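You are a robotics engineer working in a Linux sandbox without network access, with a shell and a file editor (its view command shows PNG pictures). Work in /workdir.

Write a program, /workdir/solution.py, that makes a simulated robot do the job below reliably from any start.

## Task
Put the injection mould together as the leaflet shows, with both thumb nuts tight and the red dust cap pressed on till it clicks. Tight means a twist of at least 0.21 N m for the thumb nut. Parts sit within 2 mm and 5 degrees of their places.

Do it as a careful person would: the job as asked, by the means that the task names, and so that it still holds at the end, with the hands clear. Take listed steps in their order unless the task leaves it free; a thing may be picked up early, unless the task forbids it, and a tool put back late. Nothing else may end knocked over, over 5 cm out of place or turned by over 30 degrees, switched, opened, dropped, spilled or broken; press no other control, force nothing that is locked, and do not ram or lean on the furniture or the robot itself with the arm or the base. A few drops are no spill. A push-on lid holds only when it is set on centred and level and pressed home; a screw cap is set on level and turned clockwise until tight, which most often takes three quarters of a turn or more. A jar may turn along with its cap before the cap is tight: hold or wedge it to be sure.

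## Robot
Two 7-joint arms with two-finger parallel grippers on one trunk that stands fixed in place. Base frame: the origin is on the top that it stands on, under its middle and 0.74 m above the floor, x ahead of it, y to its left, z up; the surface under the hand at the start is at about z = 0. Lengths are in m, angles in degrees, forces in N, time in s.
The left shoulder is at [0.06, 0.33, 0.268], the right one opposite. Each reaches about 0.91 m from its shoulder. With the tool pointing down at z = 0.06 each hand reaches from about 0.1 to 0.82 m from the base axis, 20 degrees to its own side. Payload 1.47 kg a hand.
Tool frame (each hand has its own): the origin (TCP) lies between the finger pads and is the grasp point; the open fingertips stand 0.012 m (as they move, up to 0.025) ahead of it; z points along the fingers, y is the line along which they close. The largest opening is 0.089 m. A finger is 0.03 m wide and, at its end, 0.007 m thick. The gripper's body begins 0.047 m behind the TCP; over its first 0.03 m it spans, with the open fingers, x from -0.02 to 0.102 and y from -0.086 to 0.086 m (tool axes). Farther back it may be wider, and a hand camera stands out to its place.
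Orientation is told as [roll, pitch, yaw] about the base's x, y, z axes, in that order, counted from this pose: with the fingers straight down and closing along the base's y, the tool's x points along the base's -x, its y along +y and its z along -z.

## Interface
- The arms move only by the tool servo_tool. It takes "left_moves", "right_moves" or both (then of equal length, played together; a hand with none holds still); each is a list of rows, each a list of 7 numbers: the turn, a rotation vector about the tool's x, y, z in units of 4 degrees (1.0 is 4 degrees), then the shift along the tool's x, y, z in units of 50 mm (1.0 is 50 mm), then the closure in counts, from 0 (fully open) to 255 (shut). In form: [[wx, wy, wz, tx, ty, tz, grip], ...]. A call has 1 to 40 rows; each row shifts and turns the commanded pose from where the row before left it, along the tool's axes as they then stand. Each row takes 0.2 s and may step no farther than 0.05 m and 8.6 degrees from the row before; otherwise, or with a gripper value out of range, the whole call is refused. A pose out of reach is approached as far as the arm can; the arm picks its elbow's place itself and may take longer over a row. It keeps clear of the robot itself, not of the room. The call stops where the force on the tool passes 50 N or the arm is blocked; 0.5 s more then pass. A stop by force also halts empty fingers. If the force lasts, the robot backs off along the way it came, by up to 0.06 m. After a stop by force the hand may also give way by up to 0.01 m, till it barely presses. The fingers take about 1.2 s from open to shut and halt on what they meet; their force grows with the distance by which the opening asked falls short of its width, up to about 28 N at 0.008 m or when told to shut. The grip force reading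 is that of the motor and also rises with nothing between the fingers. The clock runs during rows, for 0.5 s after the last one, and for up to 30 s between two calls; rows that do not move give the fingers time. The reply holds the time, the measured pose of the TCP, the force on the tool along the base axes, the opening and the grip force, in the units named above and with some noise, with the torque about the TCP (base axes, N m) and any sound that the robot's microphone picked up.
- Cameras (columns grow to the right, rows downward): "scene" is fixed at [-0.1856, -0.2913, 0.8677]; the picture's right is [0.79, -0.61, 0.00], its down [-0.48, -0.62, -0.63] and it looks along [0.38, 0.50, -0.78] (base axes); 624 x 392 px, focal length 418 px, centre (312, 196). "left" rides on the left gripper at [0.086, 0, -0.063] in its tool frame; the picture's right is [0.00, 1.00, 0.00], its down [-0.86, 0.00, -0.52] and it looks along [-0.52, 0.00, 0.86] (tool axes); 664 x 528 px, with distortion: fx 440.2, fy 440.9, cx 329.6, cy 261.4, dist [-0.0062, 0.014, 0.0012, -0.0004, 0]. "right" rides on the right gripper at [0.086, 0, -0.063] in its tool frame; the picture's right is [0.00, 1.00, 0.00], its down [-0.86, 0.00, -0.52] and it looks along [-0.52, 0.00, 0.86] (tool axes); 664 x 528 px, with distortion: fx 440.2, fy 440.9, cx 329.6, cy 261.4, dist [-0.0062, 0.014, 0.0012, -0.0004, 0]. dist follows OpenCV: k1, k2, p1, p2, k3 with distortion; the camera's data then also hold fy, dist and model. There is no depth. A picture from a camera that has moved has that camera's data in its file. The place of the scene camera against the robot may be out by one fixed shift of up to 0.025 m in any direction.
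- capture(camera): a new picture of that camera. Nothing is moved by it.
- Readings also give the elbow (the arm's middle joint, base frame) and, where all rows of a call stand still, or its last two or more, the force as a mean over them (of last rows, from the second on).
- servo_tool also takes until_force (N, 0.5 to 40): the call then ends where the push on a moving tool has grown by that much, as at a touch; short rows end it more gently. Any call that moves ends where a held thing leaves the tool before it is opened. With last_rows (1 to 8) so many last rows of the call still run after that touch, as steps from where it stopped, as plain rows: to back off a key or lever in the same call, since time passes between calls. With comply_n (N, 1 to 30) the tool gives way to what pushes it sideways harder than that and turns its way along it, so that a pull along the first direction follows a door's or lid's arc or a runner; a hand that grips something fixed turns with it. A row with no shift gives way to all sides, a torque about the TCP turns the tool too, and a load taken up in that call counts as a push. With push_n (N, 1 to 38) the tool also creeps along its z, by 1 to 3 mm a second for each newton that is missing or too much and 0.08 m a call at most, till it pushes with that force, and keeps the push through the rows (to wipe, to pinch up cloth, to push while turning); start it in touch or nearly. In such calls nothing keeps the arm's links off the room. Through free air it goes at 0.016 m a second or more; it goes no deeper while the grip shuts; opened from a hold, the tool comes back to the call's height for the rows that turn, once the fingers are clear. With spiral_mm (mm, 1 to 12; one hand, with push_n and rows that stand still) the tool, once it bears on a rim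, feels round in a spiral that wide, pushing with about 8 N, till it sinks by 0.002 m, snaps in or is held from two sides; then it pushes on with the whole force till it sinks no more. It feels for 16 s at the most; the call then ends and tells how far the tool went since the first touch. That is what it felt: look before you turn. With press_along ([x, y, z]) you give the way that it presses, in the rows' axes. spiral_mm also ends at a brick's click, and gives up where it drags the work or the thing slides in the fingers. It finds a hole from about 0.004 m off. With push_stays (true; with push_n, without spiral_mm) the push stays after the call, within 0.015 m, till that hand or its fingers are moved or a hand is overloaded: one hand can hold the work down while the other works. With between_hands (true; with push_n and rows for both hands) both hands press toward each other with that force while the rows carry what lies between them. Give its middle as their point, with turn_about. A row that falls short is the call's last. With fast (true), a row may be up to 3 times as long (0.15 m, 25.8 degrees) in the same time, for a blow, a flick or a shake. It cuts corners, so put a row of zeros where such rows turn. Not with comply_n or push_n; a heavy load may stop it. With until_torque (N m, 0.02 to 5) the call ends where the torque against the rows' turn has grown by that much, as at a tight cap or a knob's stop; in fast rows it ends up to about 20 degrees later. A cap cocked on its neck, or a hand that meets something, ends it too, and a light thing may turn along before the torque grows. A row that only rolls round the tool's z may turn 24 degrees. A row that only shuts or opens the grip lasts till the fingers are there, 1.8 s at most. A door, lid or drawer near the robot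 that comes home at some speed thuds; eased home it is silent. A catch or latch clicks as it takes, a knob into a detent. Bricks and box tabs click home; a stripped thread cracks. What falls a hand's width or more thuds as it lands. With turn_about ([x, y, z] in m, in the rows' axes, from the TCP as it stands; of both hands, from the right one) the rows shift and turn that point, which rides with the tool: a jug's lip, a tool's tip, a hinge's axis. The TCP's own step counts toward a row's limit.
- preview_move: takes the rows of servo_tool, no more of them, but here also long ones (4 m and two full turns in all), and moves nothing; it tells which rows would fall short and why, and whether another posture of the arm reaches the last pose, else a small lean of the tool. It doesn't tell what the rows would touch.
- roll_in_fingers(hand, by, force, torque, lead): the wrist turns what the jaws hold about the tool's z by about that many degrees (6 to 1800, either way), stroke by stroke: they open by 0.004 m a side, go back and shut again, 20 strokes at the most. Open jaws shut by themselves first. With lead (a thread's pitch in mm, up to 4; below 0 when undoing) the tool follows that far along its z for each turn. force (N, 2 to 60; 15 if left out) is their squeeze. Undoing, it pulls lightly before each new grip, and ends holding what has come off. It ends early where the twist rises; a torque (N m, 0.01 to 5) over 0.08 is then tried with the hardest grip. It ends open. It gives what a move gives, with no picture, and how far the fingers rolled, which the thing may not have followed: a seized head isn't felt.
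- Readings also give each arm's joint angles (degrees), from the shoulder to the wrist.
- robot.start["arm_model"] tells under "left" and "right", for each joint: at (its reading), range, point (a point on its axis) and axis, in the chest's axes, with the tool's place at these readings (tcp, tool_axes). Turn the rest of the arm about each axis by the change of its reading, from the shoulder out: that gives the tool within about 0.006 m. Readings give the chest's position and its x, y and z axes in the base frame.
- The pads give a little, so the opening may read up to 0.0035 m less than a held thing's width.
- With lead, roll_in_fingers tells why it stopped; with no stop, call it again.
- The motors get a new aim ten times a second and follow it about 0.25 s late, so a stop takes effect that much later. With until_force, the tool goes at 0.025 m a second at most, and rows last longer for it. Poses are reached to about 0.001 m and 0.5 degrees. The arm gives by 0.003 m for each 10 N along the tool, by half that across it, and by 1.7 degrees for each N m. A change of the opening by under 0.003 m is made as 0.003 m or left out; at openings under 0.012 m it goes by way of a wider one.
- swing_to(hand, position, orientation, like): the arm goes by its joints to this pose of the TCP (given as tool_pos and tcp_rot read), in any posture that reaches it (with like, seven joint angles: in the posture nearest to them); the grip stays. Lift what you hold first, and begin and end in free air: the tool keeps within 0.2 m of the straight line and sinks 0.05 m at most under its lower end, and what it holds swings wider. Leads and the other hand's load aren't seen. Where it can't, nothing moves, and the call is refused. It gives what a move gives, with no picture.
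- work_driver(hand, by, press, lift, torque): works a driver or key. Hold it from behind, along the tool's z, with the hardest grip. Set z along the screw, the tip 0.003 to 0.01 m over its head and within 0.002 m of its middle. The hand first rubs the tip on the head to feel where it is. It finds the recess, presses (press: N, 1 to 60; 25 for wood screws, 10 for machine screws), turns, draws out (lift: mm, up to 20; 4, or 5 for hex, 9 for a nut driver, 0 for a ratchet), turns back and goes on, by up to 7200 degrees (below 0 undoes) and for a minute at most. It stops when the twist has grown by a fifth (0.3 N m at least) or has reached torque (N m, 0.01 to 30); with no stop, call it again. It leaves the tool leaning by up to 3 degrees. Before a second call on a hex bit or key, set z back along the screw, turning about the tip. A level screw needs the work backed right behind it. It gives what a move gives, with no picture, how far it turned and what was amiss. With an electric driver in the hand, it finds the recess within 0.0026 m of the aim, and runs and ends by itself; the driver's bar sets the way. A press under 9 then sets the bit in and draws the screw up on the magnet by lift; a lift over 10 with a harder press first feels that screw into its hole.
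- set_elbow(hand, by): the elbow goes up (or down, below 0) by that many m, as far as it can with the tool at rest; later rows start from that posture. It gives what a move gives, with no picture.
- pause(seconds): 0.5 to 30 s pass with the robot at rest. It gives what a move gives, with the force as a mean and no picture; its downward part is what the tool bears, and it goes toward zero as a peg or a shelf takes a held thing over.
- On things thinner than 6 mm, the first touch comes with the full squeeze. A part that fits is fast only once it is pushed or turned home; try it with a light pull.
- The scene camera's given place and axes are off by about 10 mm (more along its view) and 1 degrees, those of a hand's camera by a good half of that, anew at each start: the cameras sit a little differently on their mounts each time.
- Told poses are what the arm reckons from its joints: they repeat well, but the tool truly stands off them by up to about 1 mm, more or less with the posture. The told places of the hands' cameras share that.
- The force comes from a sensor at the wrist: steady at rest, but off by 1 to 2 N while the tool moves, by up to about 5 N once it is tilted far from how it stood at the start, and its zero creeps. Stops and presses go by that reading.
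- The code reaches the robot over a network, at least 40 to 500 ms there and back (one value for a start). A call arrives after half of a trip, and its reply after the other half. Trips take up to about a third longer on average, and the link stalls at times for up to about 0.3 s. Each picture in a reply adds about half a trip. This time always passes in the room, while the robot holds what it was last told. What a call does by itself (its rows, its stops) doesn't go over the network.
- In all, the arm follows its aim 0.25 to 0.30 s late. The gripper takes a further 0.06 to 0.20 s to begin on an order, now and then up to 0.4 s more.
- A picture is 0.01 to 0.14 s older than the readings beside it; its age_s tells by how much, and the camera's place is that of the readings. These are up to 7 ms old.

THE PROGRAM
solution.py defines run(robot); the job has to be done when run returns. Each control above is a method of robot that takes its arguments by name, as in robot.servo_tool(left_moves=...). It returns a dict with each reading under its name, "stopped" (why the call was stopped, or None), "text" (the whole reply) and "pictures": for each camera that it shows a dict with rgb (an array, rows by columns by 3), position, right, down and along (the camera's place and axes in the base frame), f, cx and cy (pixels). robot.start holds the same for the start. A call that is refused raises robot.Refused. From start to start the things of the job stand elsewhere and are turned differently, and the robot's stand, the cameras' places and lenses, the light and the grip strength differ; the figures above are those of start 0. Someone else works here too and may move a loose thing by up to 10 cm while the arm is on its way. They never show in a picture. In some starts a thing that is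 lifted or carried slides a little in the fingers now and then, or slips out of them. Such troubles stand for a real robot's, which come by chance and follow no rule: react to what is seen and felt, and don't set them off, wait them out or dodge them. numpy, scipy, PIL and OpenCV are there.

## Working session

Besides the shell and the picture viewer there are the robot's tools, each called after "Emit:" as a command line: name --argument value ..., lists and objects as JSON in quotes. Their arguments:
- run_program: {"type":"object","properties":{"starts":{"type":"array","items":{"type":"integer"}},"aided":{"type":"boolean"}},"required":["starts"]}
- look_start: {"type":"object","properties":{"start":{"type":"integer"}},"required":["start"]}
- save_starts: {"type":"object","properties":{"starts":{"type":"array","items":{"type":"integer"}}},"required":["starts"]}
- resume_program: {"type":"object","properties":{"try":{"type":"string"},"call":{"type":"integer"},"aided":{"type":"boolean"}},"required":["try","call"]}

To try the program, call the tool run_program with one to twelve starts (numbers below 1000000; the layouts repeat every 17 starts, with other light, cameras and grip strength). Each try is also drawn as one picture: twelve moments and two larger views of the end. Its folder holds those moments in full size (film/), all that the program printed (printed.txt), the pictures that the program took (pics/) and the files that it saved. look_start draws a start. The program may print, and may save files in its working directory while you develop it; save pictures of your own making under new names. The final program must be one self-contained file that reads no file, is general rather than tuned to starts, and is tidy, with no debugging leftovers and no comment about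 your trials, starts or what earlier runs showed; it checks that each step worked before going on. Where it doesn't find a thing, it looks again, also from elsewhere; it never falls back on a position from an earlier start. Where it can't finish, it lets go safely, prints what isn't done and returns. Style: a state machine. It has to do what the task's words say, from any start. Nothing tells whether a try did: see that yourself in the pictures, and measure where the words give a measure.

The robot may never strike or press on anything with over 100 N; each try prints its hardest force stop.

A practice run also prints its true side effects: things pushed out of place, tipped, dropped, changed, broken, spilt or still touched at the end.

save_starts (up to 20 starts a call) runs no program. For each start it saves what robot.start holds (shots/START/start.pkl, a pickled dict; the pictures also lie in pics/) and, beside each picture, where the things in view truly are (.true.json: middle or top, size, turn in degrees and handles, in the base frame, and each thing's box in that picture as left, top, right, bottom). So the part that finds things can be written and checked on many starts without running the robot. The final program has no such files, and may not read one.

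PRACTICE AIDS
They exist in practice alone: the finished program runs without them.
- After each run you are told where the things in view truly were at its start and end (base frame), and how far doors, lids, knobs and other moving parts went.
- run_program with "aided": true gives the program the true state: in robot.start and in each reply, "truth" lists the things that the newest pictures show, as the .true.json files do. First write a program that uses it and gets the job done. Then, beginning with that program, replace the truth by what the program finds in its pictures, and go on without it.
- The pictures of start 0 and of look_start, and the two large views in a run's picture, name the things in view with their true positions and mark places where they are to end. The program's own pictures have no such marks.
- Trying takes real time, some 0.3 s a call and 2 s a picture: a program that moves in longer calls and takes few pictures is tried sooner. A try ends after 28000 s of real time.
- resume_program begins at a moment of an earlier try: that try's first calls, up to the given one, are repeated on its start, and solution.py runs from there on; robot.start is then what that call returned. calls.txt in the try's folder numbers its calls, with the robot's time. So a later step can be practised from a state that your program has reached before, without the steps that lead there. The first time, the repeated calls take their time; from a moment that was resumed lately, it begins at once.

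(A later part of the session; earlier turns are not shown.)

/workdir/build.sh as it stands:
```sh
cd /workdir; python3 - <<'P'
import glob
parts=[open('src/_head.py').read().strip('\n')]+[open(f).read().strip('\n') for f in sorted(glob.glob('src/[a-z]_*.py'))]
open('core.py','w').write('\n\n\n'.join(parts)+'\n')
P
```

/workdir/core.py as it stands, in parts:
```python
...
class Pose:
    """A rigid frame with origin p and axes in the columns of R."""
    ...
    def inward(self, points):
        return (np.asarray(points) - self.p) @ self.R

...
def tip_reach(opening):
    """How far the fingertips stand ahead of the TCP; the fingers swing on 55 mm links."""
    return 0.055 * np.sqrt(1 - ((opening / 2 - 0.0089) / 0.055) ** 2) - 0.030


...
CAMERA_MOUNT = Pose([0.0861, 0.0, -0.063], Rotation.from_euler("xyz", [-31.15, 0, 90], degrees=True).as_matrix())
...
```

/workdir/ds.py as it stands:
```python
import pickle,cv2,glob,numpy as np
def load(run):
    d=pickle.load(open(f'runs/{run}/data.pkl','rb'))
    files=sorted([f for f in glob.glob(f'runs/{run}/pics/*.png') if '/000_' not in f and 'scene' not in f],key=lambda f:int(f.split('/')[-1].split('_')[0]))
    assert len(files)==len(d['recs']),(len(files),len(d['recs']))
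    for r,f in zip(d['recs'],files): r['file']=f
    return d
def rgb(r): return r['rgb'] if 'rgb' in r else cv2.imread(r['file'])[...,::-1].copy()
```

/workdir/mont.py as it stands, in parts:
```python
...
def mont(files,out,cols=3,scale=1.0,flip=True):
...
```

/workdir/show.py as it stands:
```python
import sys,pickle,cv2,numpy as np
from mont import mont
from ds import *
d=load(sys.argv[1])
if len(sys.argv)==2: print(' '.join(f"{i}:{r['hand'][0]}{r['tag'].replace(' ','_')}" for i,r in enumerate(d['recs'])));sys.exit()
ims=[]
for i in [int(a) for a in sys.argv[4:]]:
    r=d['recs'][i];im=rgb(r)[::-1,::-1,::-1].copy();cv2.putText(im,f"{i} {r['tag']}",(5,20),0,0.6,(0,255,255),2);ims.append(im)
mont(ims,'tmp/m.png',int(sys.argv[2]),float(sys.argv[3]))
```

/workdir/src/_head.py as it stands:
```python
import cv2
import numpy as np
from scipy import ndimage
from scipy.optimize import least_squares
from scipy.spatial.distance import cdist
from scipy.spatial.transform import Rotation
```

```bash
cd /workdir && cat t9.py t4.py vis0.py mont.py && python3 show.py 009_start4 && python3 show.py 009_start4 3 0.75 0 1 2 3 4 5 6 7 8
```

```text
from vis0 import *
from scipy.optimize import least_squares
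from scipy.ndimage import map_coordinates, gaussian_filter1d
np.set_printoptions(suppress=True,precision=3,linewidth=150)
exec(open('t4.py').read().split("for mode in")[0].split("np.set_printoptions")[1].split('\n',1)[1])
Q=[retell(p) for p in P]
x=np.r_[0.28,0.12,0,0.03,0.2,0.07,np.zeros(6),1.]
for rng in(25,25,12,6,3,2,2):
    X,T=world(x);M=[search(p,X,T,x[6:12],x[12],rng,1) for p in Q]
    def res(x):
        X,T=world(x);r=[(((proj(p,X,x[6:12],x[12])-m[0])*m[1]).sum(1))[m[2]] for p,m in zip(Q,M)]
        return np.r_[np.concatenate(r),(x[12]-1)*1e5]
    x=least_squares(res,x,loss='cauchy',f_scale=rng/8,x_scale=1e-3).x
print(x*1e3)
O=np.array([ortho(p,x[0],x[1],x[3],0.045,0.12,0.000125,x[6:12]).astype(np.float32) for p in Q])
G=[]
for o in O:
    s=cv2.GaussianBlur(o,(0,0),1.5);g=np.sqrt((cv2.Sobel(s,-1,1,0)**2+cv2.Sobel(s,-1,0,1)**2).sum(2));G.append(g)
g=np.median(G,0);m=np.median(O,0)
out=np.vstack([m[...,::-1],np.dstack([np.clip(g*4,0,255)]*3)]).astype(np.uint8)
cv2.imwrite('tmp/m.png',out)
np.save('tmp/g.npy',g)
h,w=g.shape
from scipy.optimize import minimize
def ringscore(c,r):
    a=np.linspace(0,2*np.pi,90,endpoint=False)
    return map_coordinates(g,[h//2-(c[0]+r*np.cos(a))*8,w//2-(c[1]+r*np.sin(a))*8],order=1).mean()
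for c,r in(((0,27),17.5),((0,-27),17.5),((16,56),6.5),((-16,56),6.5),((16,-56),6.5),((-16,-56),6.5),((0,85),4),((0,-85),4)):
    best=max(((ringscore((c[0]+i,c[1]+j),r+k),c[0]+i,c[1]+j,r+k) for i in np.arange(-2,2.1,.5) for j in np.arange(-2,2.1,.5) for k in np.arange(-1,1.1,.25)))
    o=minimize(lambda v:-ringscore(v[:2],v[2]),best[1:],method='Nelder-Mead').x
    print(o,[int(ringscore(o[:2],o[2]+d)) for d in np.arange(-1.5,1.6,.25)])
from vis0 import *
from scipy.optimize import least_squares
from scipy.ndimage import map_coordinates, gaussian_filter1d
np.set_printoptions(suppress=True,precision=3,linewidth=150)
P=pickle.load(open('runs/003_start0/pics.pkl','rb'))[11:]
MR=Rot.from_euler('xyz',[-31.15,0,90],degrees=True).as_matrix()
def retell(p,h='right'):
    p=dict(p);r=p['reading'];Rt=rmat(r[h+'_tcp_rot']);pt=np.array(r[h+'_tool_pos'])
    R=Rt@MR;p['position']=pt+Rt@[0.0861,0,-0.063];p['right'],p['down'],p['along']=R.T;return p
def rect(L,W,n=40):
    s=np.linspace(-.47,.47,n);s2=np.linspace(-.45,.45,n//2)
    A=np.r_[np.c_[s*0+.5*W,s*L],np.c_[s*0-.5*W,s*L],np.c_[s2*W,s2*0+.5*L],np.c_[s2*W,s2*0-.5*L]]
    T=np.r_[np.tile([0,1.],(2*n,1)),np.tile([1.,0],(2*(n//2),1))]
    return A,T
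def world(x):
    A,T=rect(x[4],x[5]);c,s=np.cos(x[2]),np.sin(x[2]);R=np.array([[c,-s],[s,c]])
    return np.c_[A@R.T+x[:2],np.full(len(A),x[3])],np.c_[T@R.T,np.zeros(len(A))]
def search(p,X,T,c,fs,rng,gam):
    uv=proj(p,X,c,fs);t=proj(p,X+T*1e-3,c,fs)-uv;t/=np.linalg.norm(t,axis=1)[:,None];n=t[:,::-1]*[1,-1]
    s=np.arange(-rng-2,rng+2.01,.25)
    im=(p['rgb']/255.)**gam
    G=uv[:,None,None]+s[None,:,None,None]*n[:,None,None]+np.arange(-2,3)[None,None,:,None]*t[:,None,None]
    V=np.stack([map_coordinates(im[...,k],[G[...,1],G[...,0]],order=1).mean(2) for k in range(3)],-1)
    g=np.linalg.norm(gaussian_filter1d(V,3,axis=1,order=1),axis=2)
    g=g[:,8:-8];s=s[8:-8];i=np.clip(g.argmax(1),1,len(s)-2);k=np.arange(len(i))
    a,b,d=g[k,i-1],g[k,i],g[k,i+1];off=s[i]+.25*np.clip(.5*(a-d)/(a-2*b+d-1e-12),-1,1)
    ok=(uv[:,0]>8)&(uv[:,0]<655)&(uv[:,1]>8)&(uv[:,1]<519)&(b>0.002)
    return uv+off[:,None]*n,n,ok
for mode in('told','tcp'):
  for gam,freef in((1,0),(2.2,0),(1,1)):
    Q=P if mode=='told' else [retell(p) for p in P]
    x=np.r_[0.28,0.12,0,0.03,0.2,0.07,np.zeros(6),1.]
    for rng in(25,25,12,6,3,2,2):
        X,T=world(x);M=[search(p,X,T,x[6:12],x[12],rng,gam) for p in Q]
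        def res(x,sep=False):
            X,T=world(x);r=[(((proj(p,X,x[6:12],x[12])-m[0])*m[1]).sum(1))[m[2]] for p,m in zip(Q,M)]
            return r if sep else np.r_[np.concatenate(r),(x[12]-1)*(1e5 if not freef or rng>6 else 0)]
        x=least_squares(res,x,loss='cauchy',f_scale=rng/8,x_scale=1e-3).x
    r=res(x,True)
    print(mode,gam,x[:2]*1e3,round(np.degrees(x[2]),3),x[3:6]*1e3,x[6:9]*1e3,np.degrees(x[9:12]),round(x[12],4),'med',np.median(np.abs(np.concatenate(r))).round(3))
print(np.array([np.median(np.abs(a)) for a in r]))
pickle.dump(x,open('tmp/x.pkl','wb'))
import numpy as np, cv2, pickle
from scipy.spatial.transform import Rotation as Rot
R0=np.diag([-1.,1,-1])
def rmat(rpy): return Rot.from_euler('xyz',rpy,degrees=True).as_matrix()@R0
def campose(p):
    R=np.array([p['right'],p['down'],p['along']]).T
    U,_,V=np.linalg.svd(R);return np.array(p['position']),U@V
def proj(p,X,c=None,fs=1):
    t,R=campose(p)
    if c is not None:
        t=t+R@c[:3];R=R@Rot.from_rotvec(c[3:6]).as_matrix()
    Y=(X-t)@R;x=Y[...,0]/Y[...,2];y=Y[...,1]/Y[...,2]
    k1,k2,p1,p2,k3=p.get('dist',np.zeros(5));r2=x*x+y*y;g=1+k1*r2+k2*r2*r2
    xd=x*g+2*p1*x*y+p2*(r2+2*x*x);yd=y*g+p1*(r2+2*y*y)+2*p2*x*y
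    return np.stack([fs*p['f']*xd+p['cx'],fs*p.get('fy',p['f'])*yd+p['cy']],-1)
def ortho(p,cx,cy,z,hx,hy,res,c=None):
    xs=cx+np.arange(hx,-hx-1e-9,-res);ys=cy+np.arange(hy,-hy-1e-9,-res)
    X=np.stack(list(np.meshgrid(xs,ys,indexing='ij'))+[np.full((len(xs),len(ys)),z)],-1)
    uv=proj(p,X,c).astype(np.float32)
    return cv2.remap(p['rgb'],uv[...,0],uv[...,1],cv2.INTER_CUBIC)
import sys,cv2,numpy as np
def mont(files,out,cols=3,scale=1.0,flip=True):
    ims=[]
    for f in files:
        im=cv2.imread(f) if isinstance(f,str) else f
        if flip and isinstance(f,str) and 'scene' not in f: im=im[::-1,::-1].copy()
        im=cv2.resize(im,(int(664*scale),int(528*scale)),interpolation=cv2.INTER_CUBIC)
        if isinstance(f,str): cv2.putText(im,f.split('/')[-1][:-4],(5,20),0,0.6,(0,255,255),2)
        ims.append(im)
    while len(ims)%cols: ims.append(ims[0]*0)
    cv2.imwrite(out,np.vstack([np.hstack(ims[i:i+cols]) for i in range(0,len(ims),cols)]))
if __name__=='__main__':
    mont(sys.argv[4:],sys.argv[1],int(sys.argv[2]),float(sys.argv[3]))
0:lsurvey 1:lsurvey 2:lsurvey 3:lsurvey 4:lsurvey 5:lsurvey 6:rsurvey 7:rsurvey 8:rsurvey 9:rsurvey 10:rsurvey 11:rsurvey 12:lcalib 13:lcalib 14:lcalib 15:lcalib 16:lcalib 17:lcalib 18:rcalib 19:rcalib 20:rcalib 21:rcalib 22:rcalib 23:rcalib 24:lhover_core_insert 25:lclose_core_insert 26:lgripped_core_insert 27:llifted_core_insert 28:lover_core_insert 29:lnear_core_insert 30:lpushed_core_insert 31:lplaced_core_insert 32:lhover_core_insert 33:lclose_core_insert 34:lgripped_core_insert 35:llifted_core_insert 36:lover_core_insert 37:lnear_core_insert 38:lpushed_core_insert 39:lplaced_core_insert 40:rhover_core_pin 41:rclose_core_pin 42:rgripped_core_pin 43:rlifted_core_pin 44:rover_core_pin 45:rnear_core_pin 46:rpushed_core_pin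 47:rplaced_core_pin 48:rhover_core_pin 49:rclose_core_pin 50:rgripped_core_pin 51:rlifted_core_pin 52:rover_core_pin 53:rnear_core_pin 54:rpushed_core_pin 55:rplaced_core_pin 56:lhover_guide_pillar 57:lclose_guide_pillar 58:lgripped_guide_pillar 59:llifted_guide_pillar 60:lover_guide_pillar 61:lnear_guide_pillar 62:lpushed_guide_pillar 63:lplaced_guide_pillar 64:lhover_guide_pillar 65:lclose_guide_pillar 66:lgripped_guide_pillar 67:llifted_guide_pillar 68:lover_guide_pillar 69:lnear_guide_pillar 70:lpushed_guide_pillar 71:lplaced_guide_pillar 72:rhover_guide_pillar 73:rclose_guide_pillar 74:rgripped_guide_pillar 75:rlifted_guide_pillar 76:rover_guide_pillar 77:rnear_guide_pillar 78:rpushed_guide_pillar 79:rplaced_guide_pillar 80:lhover_guide_pillar 81:lclose_guide_pillar 82:lgripped_guide_pillar 83:llifted_guide_pillar 84:lover_guide_pillar 85:lnear_guide_pillar 86:lpushed_guide_pillar 87:lplaced_guide_pillar 88:lhover_cavity_plate 89:lclose_cavity_plate 90:lgripped_cavity_plate 91:llifted_cavity_plate 92:lover_cavity_plate 93:lnear_cavity_plate 94:lpushed_cavity_plate 95:lplaced_cavity_plate 96:rhover_thumb_nut 97:rclose_thumb_nut 98:rgripped_thumb_nut 99:rlifted_thumb_nut 100:rover_thumb_nut 101:rnear_thumb_nut 102:rpushed_thumb_nut 103:rplaced_thumb_nut 104:rhover_thumb_nut 105:rclose_thumb_nut 106:rgripped_thumb_nut 107:rlifted_thumb_nut 108:rover_thumb_nut 109:rnear_thumb_nut 110:rpushed_thumb_nut 111:rplaced_thumb_nut 112:lhover_sprue_bush 113:lclose_sprue_bush 114:lgripped_sprue_bush 115:llifted_sprue_bush 116:lover_sprue_bush 117:lnear_sprue_bush 118:lpushed_sprue_bush 119:lplaced_sprue_bush 120:rhover_locating_ring 121:rclose_locating_ring 122:rgripped_locating_ring 123:rlifted_locating_ring 124:rover_locating_ring 125:rnear_locating_ring 126:rpushed_locating_ring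 127:rplaced_locating_ring 128:rhover_dust_cap 129:rclose_dust_cap 130:rgripped_dust_cap 131:rlifted_dust_cap 132:rover_dust_cap 133:rnear_dust_cap 134:rpushed_dust_cap 135:rplaced_dust_cap 136:rfinal 137:rfinal 138:rfinal 139:rfinal
```

View /workdir/tmp/m.png

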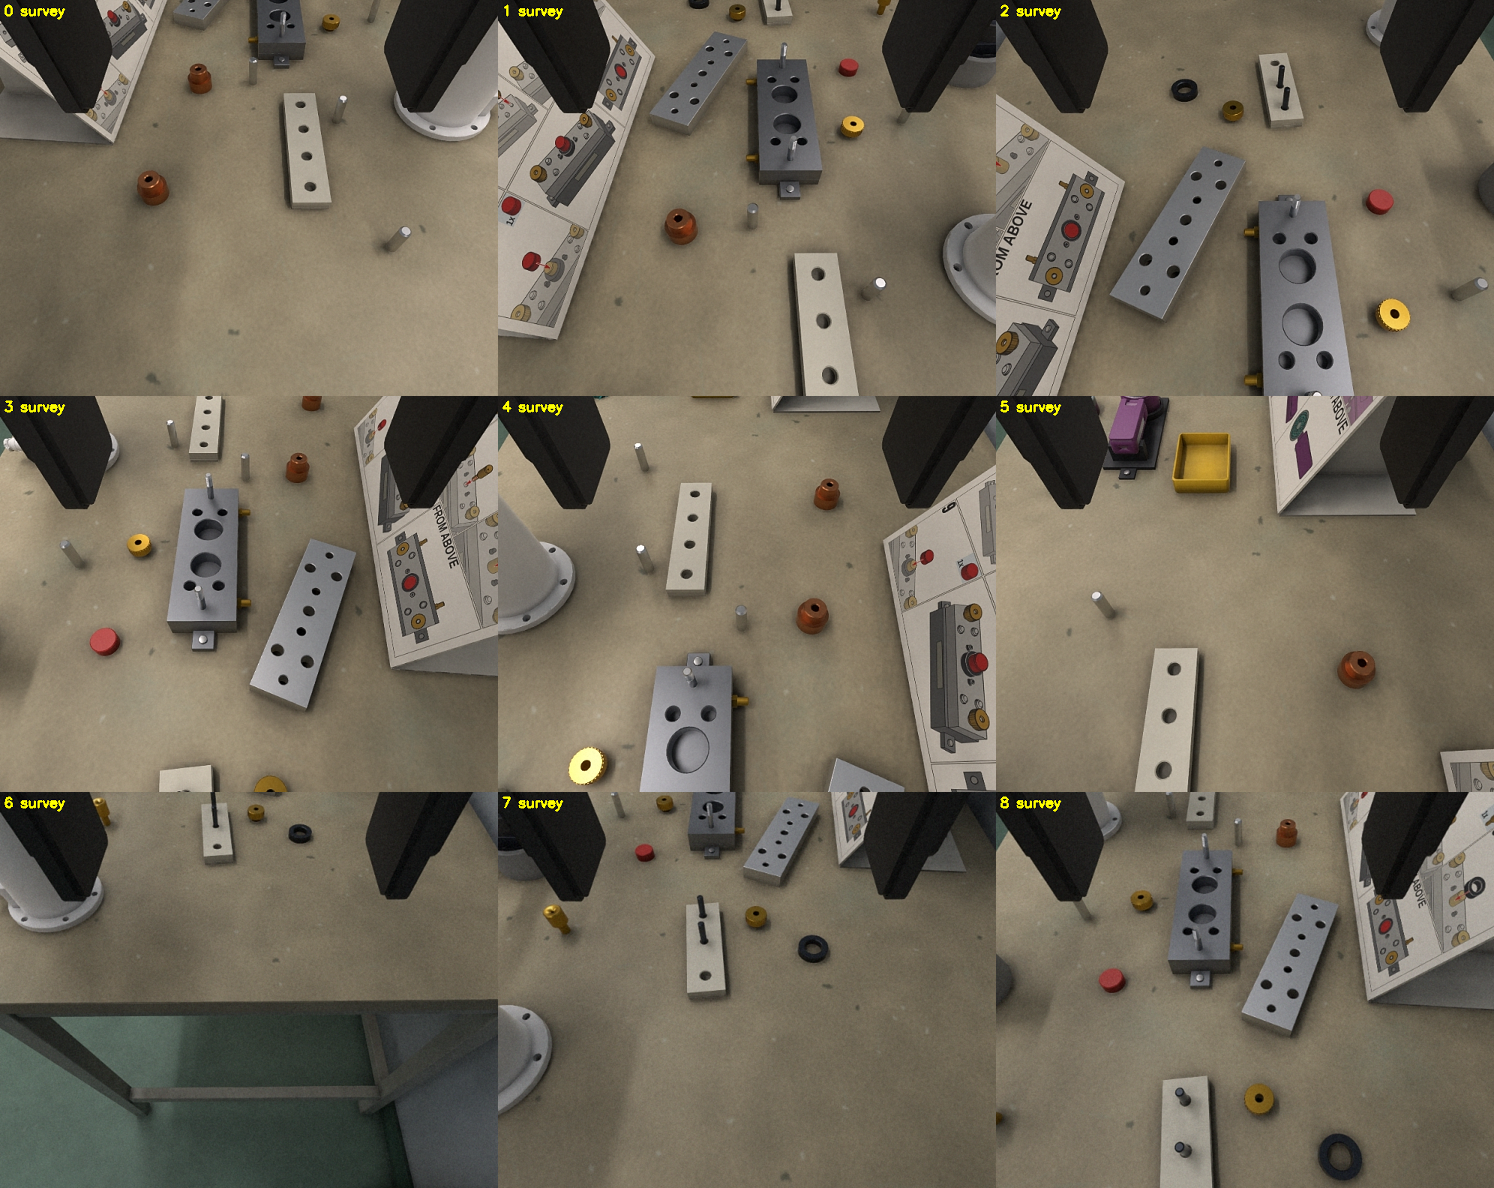

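View /workdir/start0/pics/000_scene.png

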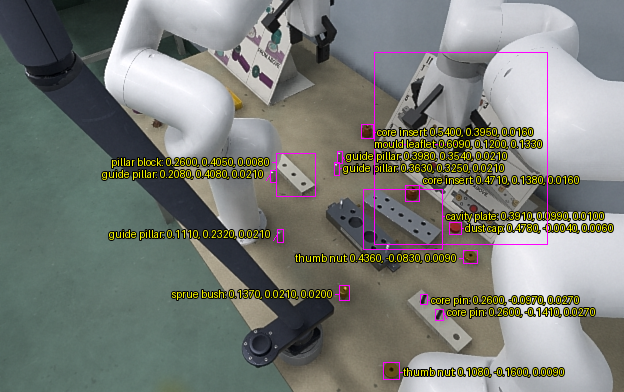

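```bash
cd /workdir && python3 show.py 009_start4 4 0.6 24 25 26 29 40 41 42 45 56 57 58 61 88 89 90 93 && cp tmp/m.png tmp/m1.png && python3 show.py 009_start4 4 0.6 96 97 98 101 112 113 114 117 120 121 122 125 128 129 130 133 && cp tmp/m.png tmp/m2.png
```

```text
(no output)
```

View /workdir/tmp/m1.png

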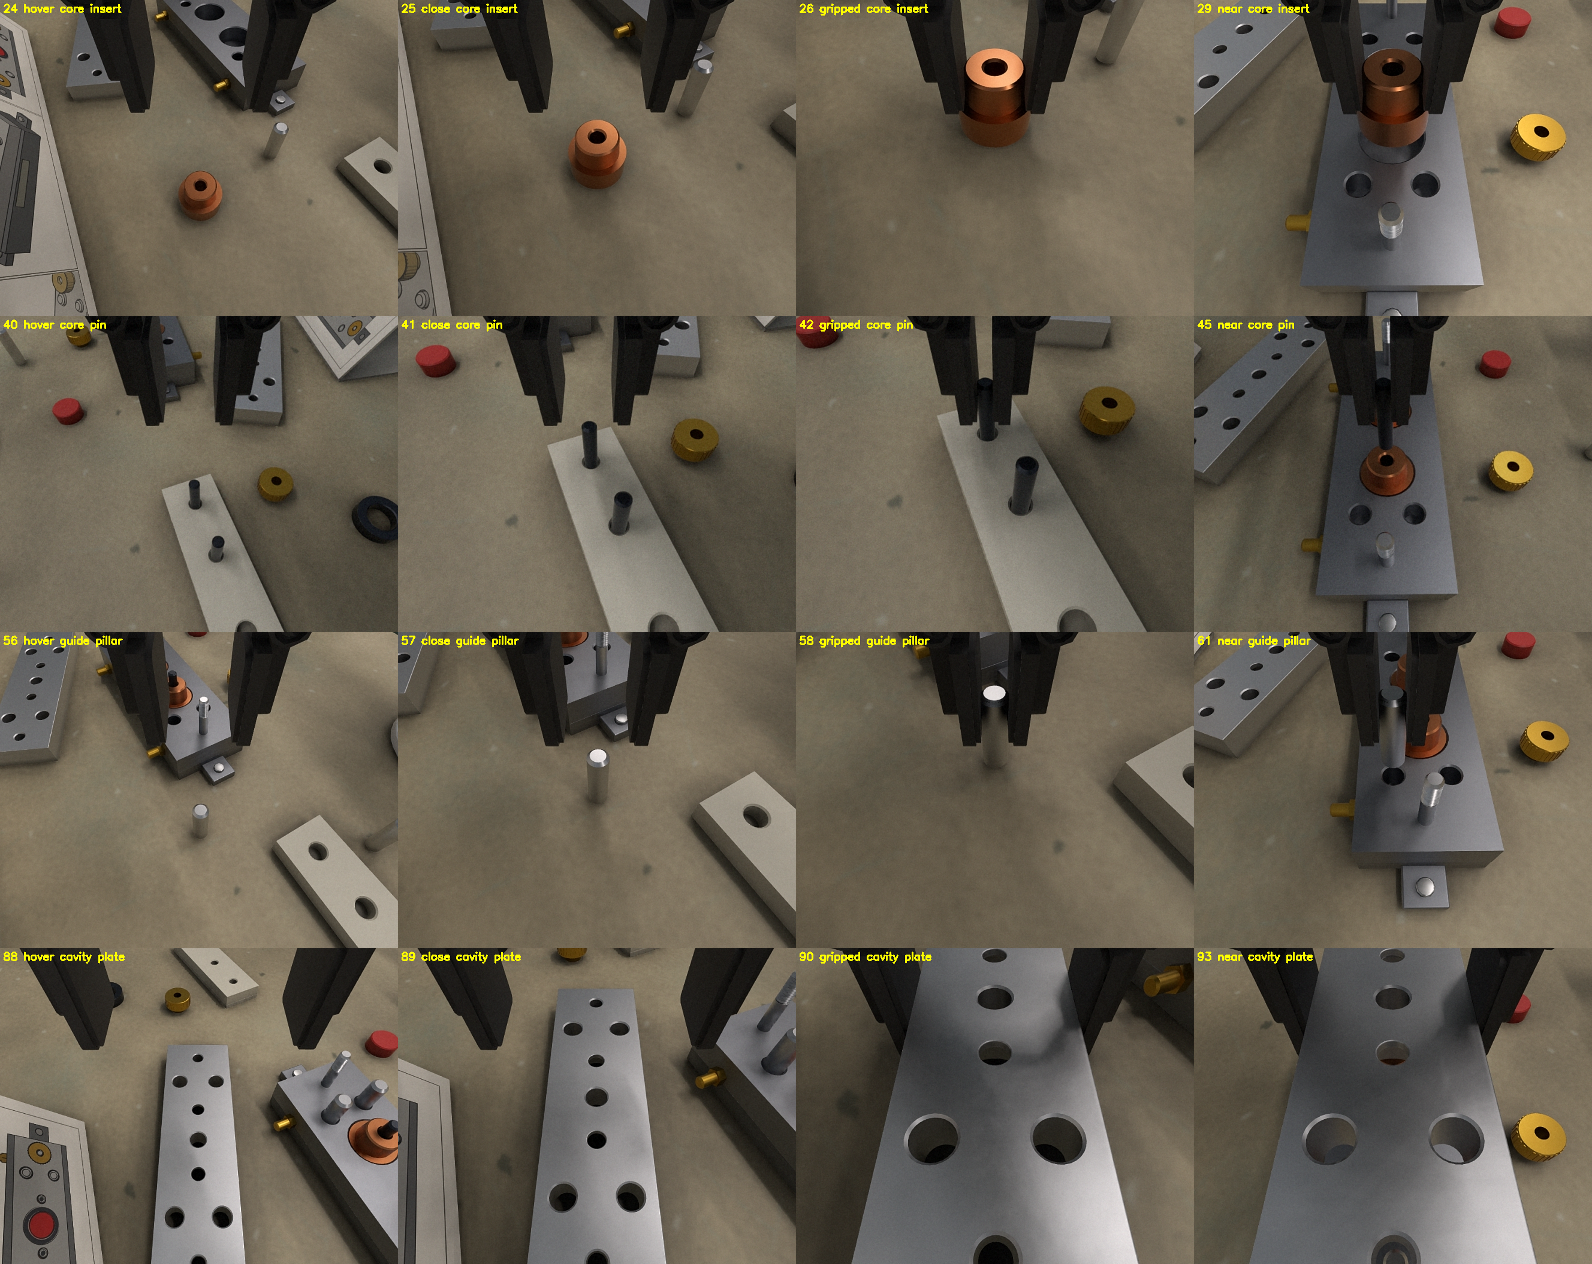

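View /workdir/tmp/m2.png

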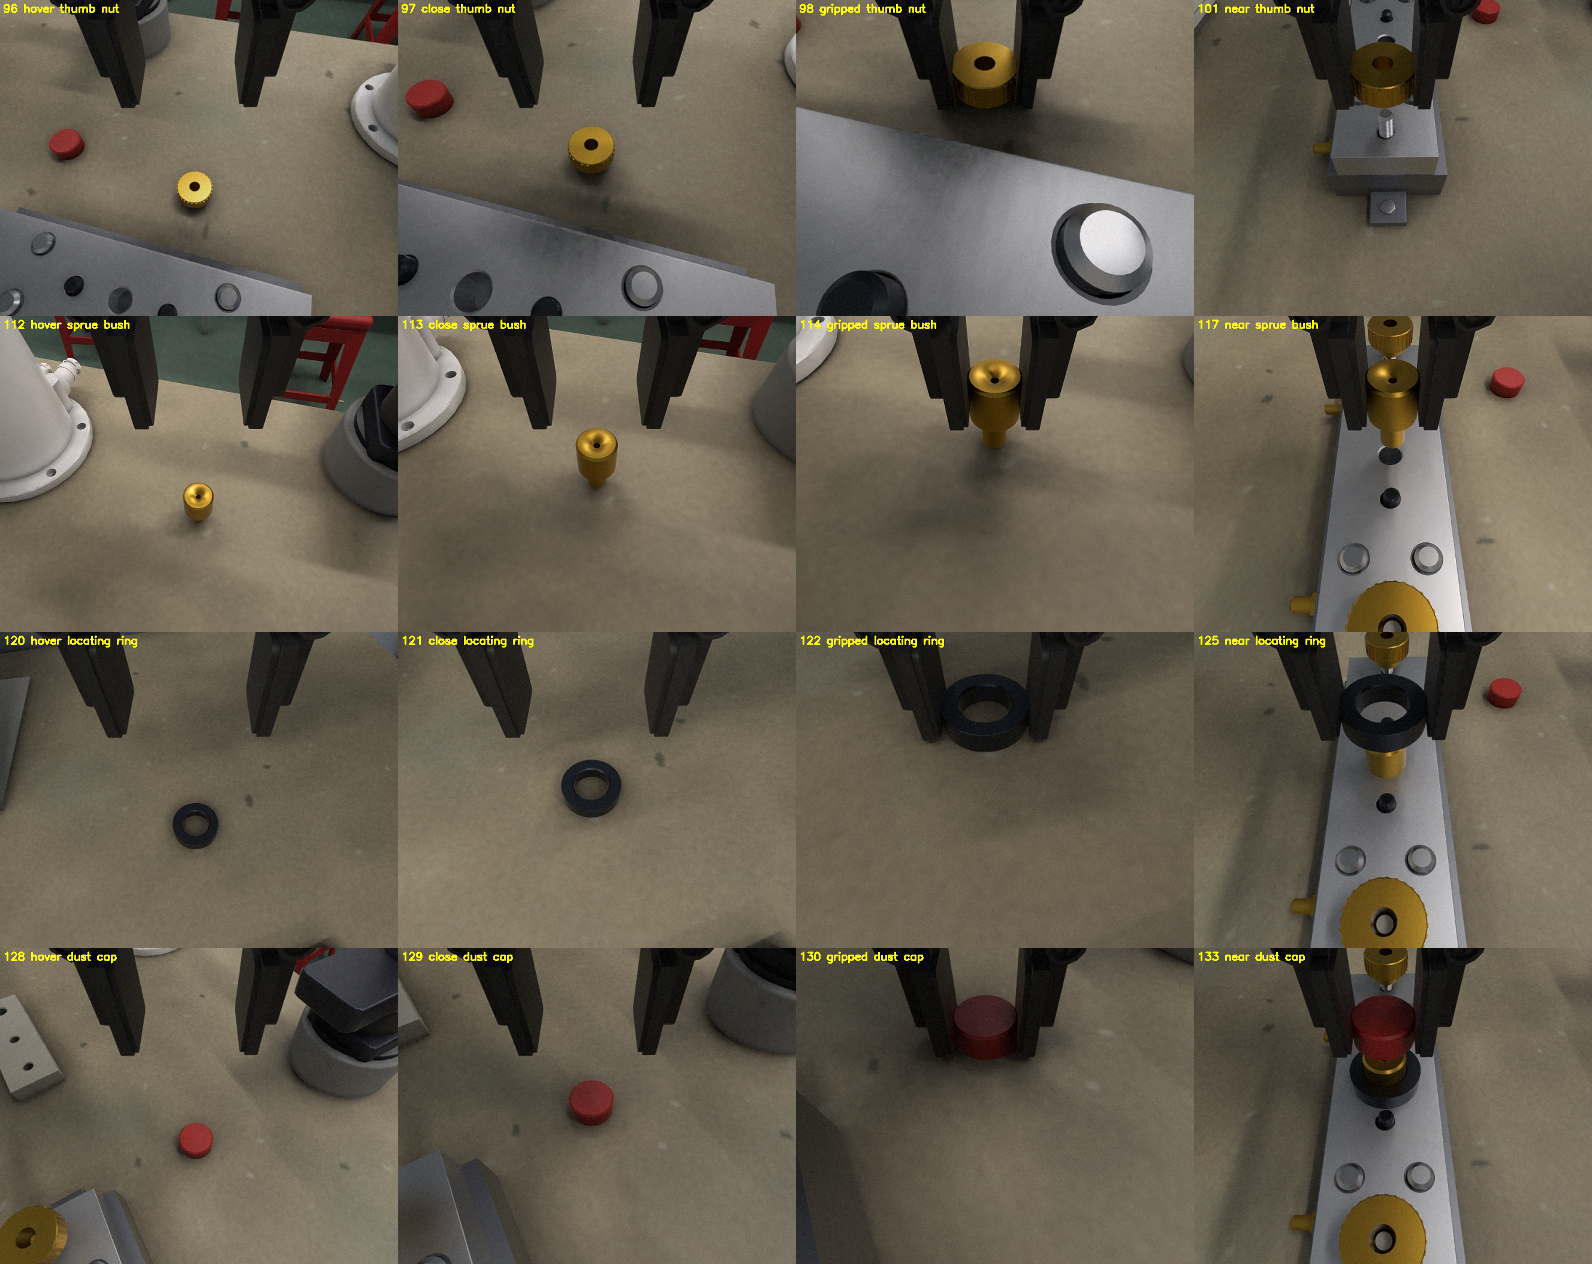

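```bash
cd /workdir && cat > t13.py <<'E'
from ds import *
from mont import mont
ims=[]
for run in ['007_start0','007_start1','007_start2','007_start3','009_start4','009_start5']+[f'009_start{i}' for i in range(7,17)]:
    d=load(run);r=d['recs'][1];im=rgb(r)[::-1,::-1,::-1].copy();cv2.putText(im,run,(5,20),0,0.6,(0,255,255),2);ims.append(im)
    print(run,d['base'].round(3))
mont(ims,'tmp/m.png',4,0.62)
E
python3 t13.py
```

```text
007_start0 [0.28 0.12 0.  ]
007_start1 [0.28 0.12 0.  ]
007_start2 [0.28 0.22 0.  ]
007_start3 [ 0.28 -0.08  0.  ]
009_start4 [0.28 0.12 0.  ]
009_start5 [0.28 0.02 0.  ]
009_start7 [0.28 0.02 0.  ]
009_start8 [0.28 0.02 0.  ]
009_start9 [ 0.28 -0.13  0.  ]
009_start10 [0.28 0.02 0.  ]
009_start11 [0.23 0.07 0.  ]
009_start12 [ 0.28 -0.03  0.  ]
009_start13 [0.28 0.07 0.  ]
009_start14 [ 0.23 -0.23  0.  ]
009_start15 [ 0.28 -0.18  0.  ]
009_start16 [ 0.28 -0.03  0.  ]
```

View /workdir/tmp/m.png

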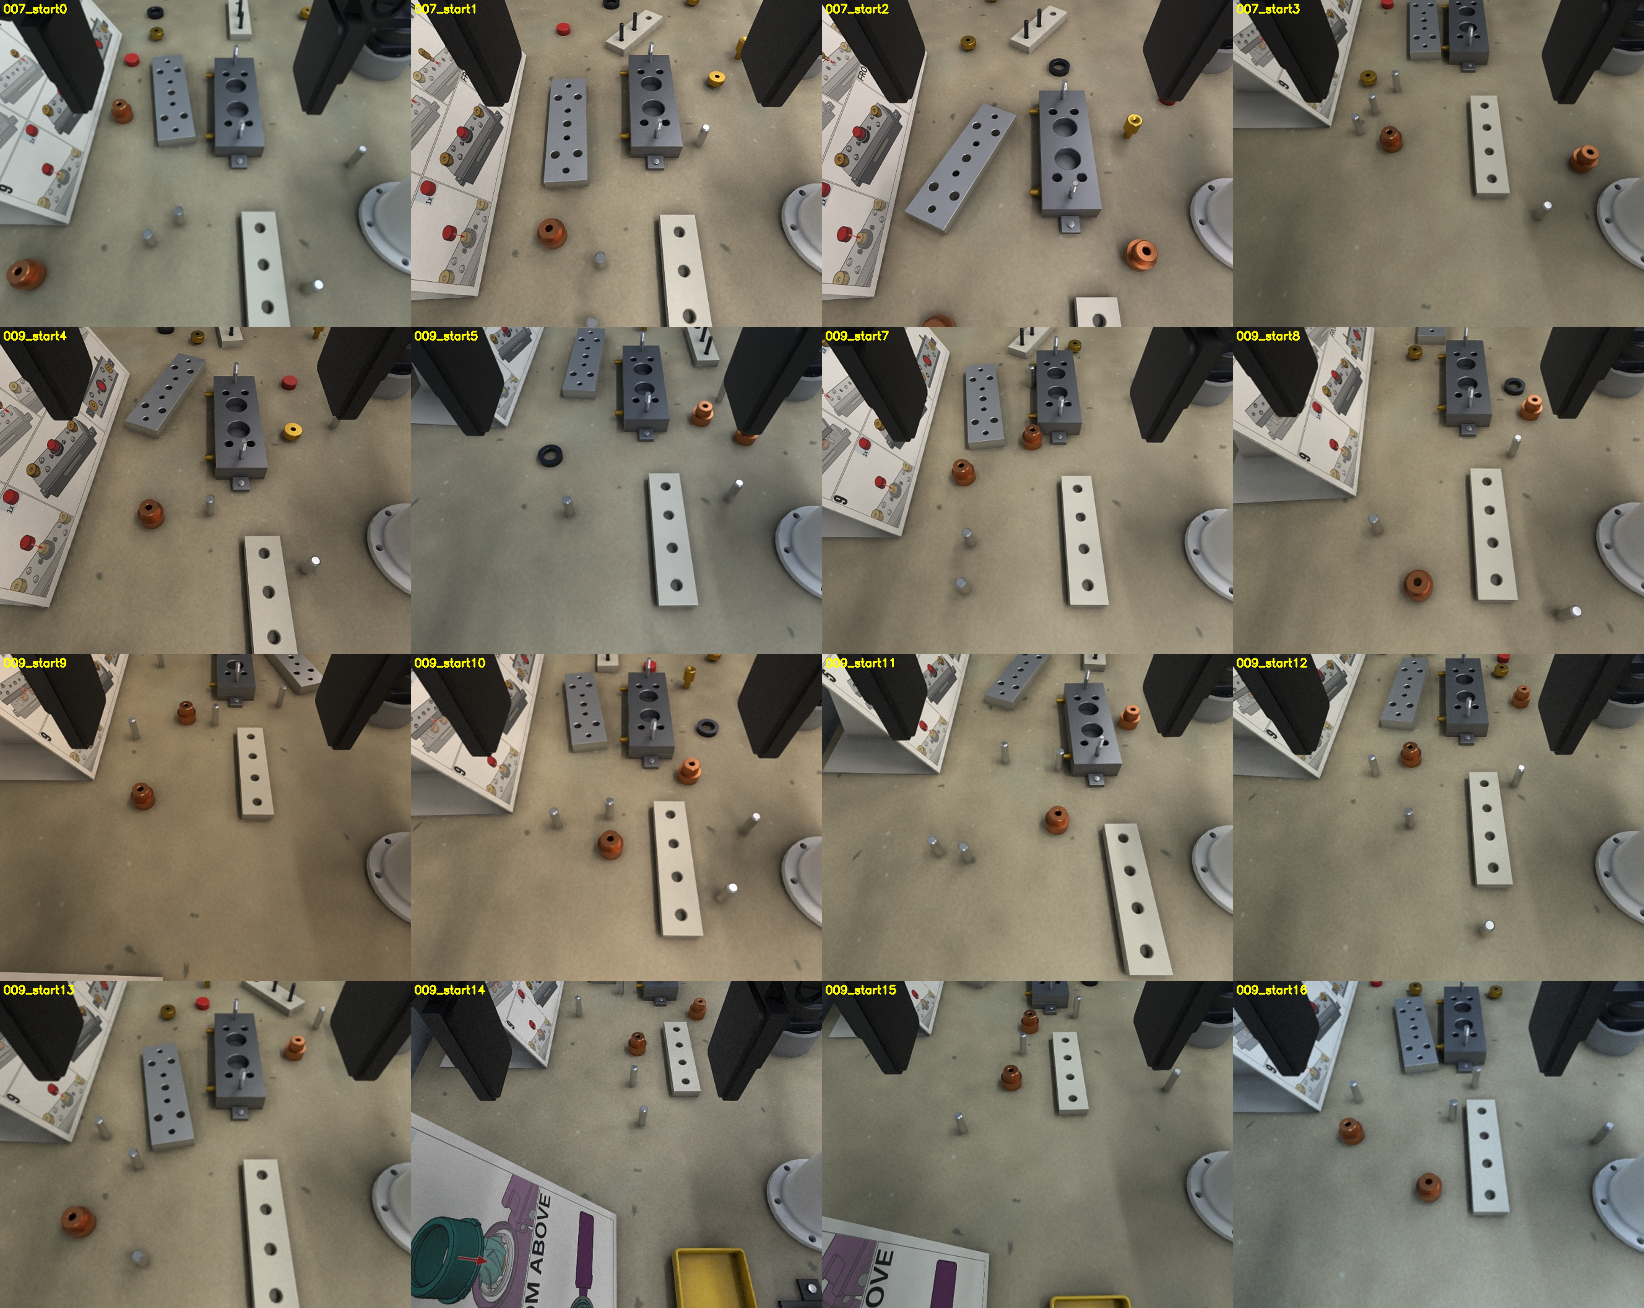

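```bash
cd /workdir && cat > src/d_view.py <<'E'
# --------------------------------------------------------------------------
# Pictures: projection, edges and colours
# --------------------------------------------------------------------------
TONE_MIX = np.array([[1 / 3, 1 / 3, 1 / 3], [1, 0, -1], [-0.5, 1, -0.5]], np.float32)
EDGE_WEIGHT = np.array([1.0, 1.5, 1.5], np.float32)
EDGE_FLOOR = 0.02


def edge_field(tone, blur):
    """Edge directions as doubled angles in complex numbers, of size near 1 on a clear edge."""
    tone = cv2.GaussianBlur(tone, (0, 0), blur) * EDGE_WEIGHT
    slope = (cv2.Sobel(tone, -1, 1, 0) + 1j * cv2.Sobel(tone, -1, 0, 1)) / 8
    return ((slope ** 2).sum(2) / ((np.abs(slope) ** 2).sum(2) + (EDGE_FLOOR / blur) ** 2)).astype(np.complex64)


def finger_corners(opening, side):
    pad, tip = opening / 2, tip_reach(opening)
    return np.array([(x, side * (pad + out), tip - back) for x in (-0.017, 0.017)
                     for out, back in ((-0.001, -0.001), (0.009, -0.001), (0.018, 0.02),
                                       (0.05, 0.06), (-0.002, 0.06))])


class View:
    """A picture of a hand's camera, rid of distortion, with the pose of the tool that carries it."""

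    def __init__(self, arm, picture):
        self.arm, self.tool, self.opening = arm, arm.pose, arm.opening
        self.focal = np.array([picture["f"], picture.get("fy", picture["f"])])
        self.centre = np.array([picture["cx"], picture["cy"]])
        self.size = np.array(picture["rgb"].shape[1::-1])
        lens = np.array([[self.focal[0], 0, self.centre[0]], [0, self.focal[1], self.centre[1]], [0, 0, 1]])
        maps = cv2.initUndistortRectifyMap(lens, np.array(picture.get("dist", np.zeros(5)), float), None,
                                           lens, tuple(map(int, self.size)), cv2.CV_32FC1)
        rgb = cv2.remap(np.ascontiguousarray(picture["rgb"]), *maps, cv2.INTER_CUBIC, borderMode=cv2.BORDER_REPLICATE)
        self.rgb = rgb
        self.tone = np.log(rgb.astype(np.float32) + 15) @ TONE_MIX.T
        self.field = edge_field(self.tone, 1.0)

    @property
    def camera(self):
        return self.tool @ self.arm.mount

    def project(self, points, camera=None):
        local = (camera or self.camera).inward(points)
        return local[..., :2] / np.maximum(local[..., 2:], 1e-3) * self.focal + self.centre
E
sh build.sh && cat > vd.py <<'E'
from core import *
from ds import load,rgb
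import os,pickle,time
np.set_printoptions(suppress=True,precision=2,linewidth=190)
RUNS=['007_start1','007_start2','009_start4','009_start5']+[f'009_start{i}' for i in range(7,17)]
class FakeArm:
    def __init__(s,h): s.hand=h;s.mount=CAMERA_MOUNT;s.table=None
class Run:
    def __init__(s,name,cal=True):
        s.name=name;d=load(name);s.recs=d['recs'];s.base=d['base'];s.arms={h:FakeArm(h) for h in('left','right')}
        for h,a in s.arms.items():
            f=f'tmp/cal_{name}_{h}.pkl'
            if cal and os.path.exists(f): s.arms[h].__dict__.update(pickle.load(open(f,'rb')))
    def view(s,i):
        r=s.recs[i];a=s.arms[r['hand']];a.pose=Pose(r['p'],r['R']);a.opening=r['opening']
        v=View(a,dict(r,rgb=rgb(r)));v.rec=r;v.i=i;return v
    def idx(s,tag,hand=None): return [i for i,r in enumerate(s.recs) if r['tag'].startswith(tag) and hand in(None,r['hand'])]
    def views(s,tag,hand=None): return [s.view(i) for i in s.idx(tag,hand)]
E
cat > t14.py <<'E'
from vd import *
for n in RUNS[::2]:
    R=Run(n)
    for h in('left','right'):
        M=[];N=[]
        for i in R.idx('survey',h)+R.idx('hover',h)[:4]:
            v=R.view(i);t=v.tone[:350];M.append(np.median(t.reshape(-1,3),0))
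            s=cv2.GaussianBlur(t,(0,0),1.0);N.append(np.median(np.abs(cv2.Sobel(s,-1,1,0)/8).reshape(-1,3),0)*1.48)
        M=np.array(M);print(n,h[0],'L',M[:,0].round(1),'c1',np.median(M[:,1]).round(2),M[:,1].std().round(3),'c2',np.median(M[:,2]).round(2),M[:,2].std().round(3),'noise',np.median(N,0)*1e3,'f',v.focal)
E
python3 t14.py
```

```text
007_start1 l L [5.  5.  4.9 5.  5.  5.  4.9 5.  4.9 5. ] c1 0.21 0.011 c2 0.04 0.004 noise [5.96 2.7  1.99] f [440.2 440.9]
007_start1 r L [4.8 4.8 5.  4.9 4.9 4.8 5.  4.9 4.8 4.9] c1 0.26 0.073 c2 0.04 0.004 noise [4.24 1.35 0.94] f [440.2 440.9]
009_start4 l L [4.9 4.9 4.8 4.9 4.9 4.9 4.8 4.9 4.9 4.9] c1 0.25 0.007 c2 0.04 0.003 noise [5.77 2.9  2.09] f [440.2 440.9]
009_start4 r L [4.5 4.7 4.8 4.7 4.7 4.7 4.8 4.8 4.7 4.8] c1 0.21 0.072 c2 0.04 0.009 noise [7.3  4.11 3.18] f [440.2 440.9]
009_start7 l L [5.1 5.  5.  5.  5.  5.  5.1 4.9 4.8 5. ] c1 0.2 0.008 c2 0.04 0.003 noise [4.44 1.44 0.99] f [440.2 440.9]
009_start7 r L [4.8 5.  5.  5.  5.  5.  4.9 5.  4.9 5. ] c1 0.26 0.011 c2 0.04 0.004 noise [4.34 1.42 0.95] f [440.2 440.9]
009_start9 l L [4.9 4.8 4.8 4.8 4.8 4.8 4.7 4.8 4.9 4.9] c1 0.35 0.033 c2 0.05 0.007 noise [5.1  2.28 1.53] f [440.2 440.9]
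009_start9 r L [4.8 4.8 4.9 4.8 4.8 4.8 4.9 4.9 4.9 4.8] c1 0.33 0.015 c2 0.06 0.004 noise [7.02 4.04 2.85] f [440.2 440.9]
009_start11 l L [5.1 5.  5.1 5.  5.  5.  5.1 5.  4.9 5. ] c1 0.21 0.01 c2 0.05 0.003 noise [4.83 2.27 1.65] f [440.2 440.9]
009_start11 r L [4.9 4.9 5.  5.  5.  4.8 4.8 4.8 4.9 4.9] c1 0.21 0.045 c2 0.04 0.006 noise [5.47 2.27 1.68] f [440.2 440.9]
009_start13 l L [5.  4.9 4.9 4.9 4.9 4.9 4.8 4.9 4.8 4.9] c1 0.22 0.01 c2 0.05 0.004 noise [5.59 3.02 2.23] f [440.2 440.9]
009_start13 r L [4.8 4.9 5.  4.9 5.  4.9 5.  4.9 5.  4.9] c1 0.22 0.038 c2 0.05 0.005 noise [5.58 2.48 1.88] f [440.2 440.9]
009_start15 l L [5.  4.8 5.  5.  4.9 4.9 5.  4.9 4.9 4.9] c1 0.12 0.039 c2 0.06 0.009 noise [5.33 2.02 1.54] f [440.2 440.9]
009_start15 r L [4.8 4.9 5.  4.9 5.  4.9 5.  4.8 4.9 5. ] c1 0.17 0.013 c2 0.05 0.003 noise [4.78 1.66 1.18] f [440.2 440.9]
```

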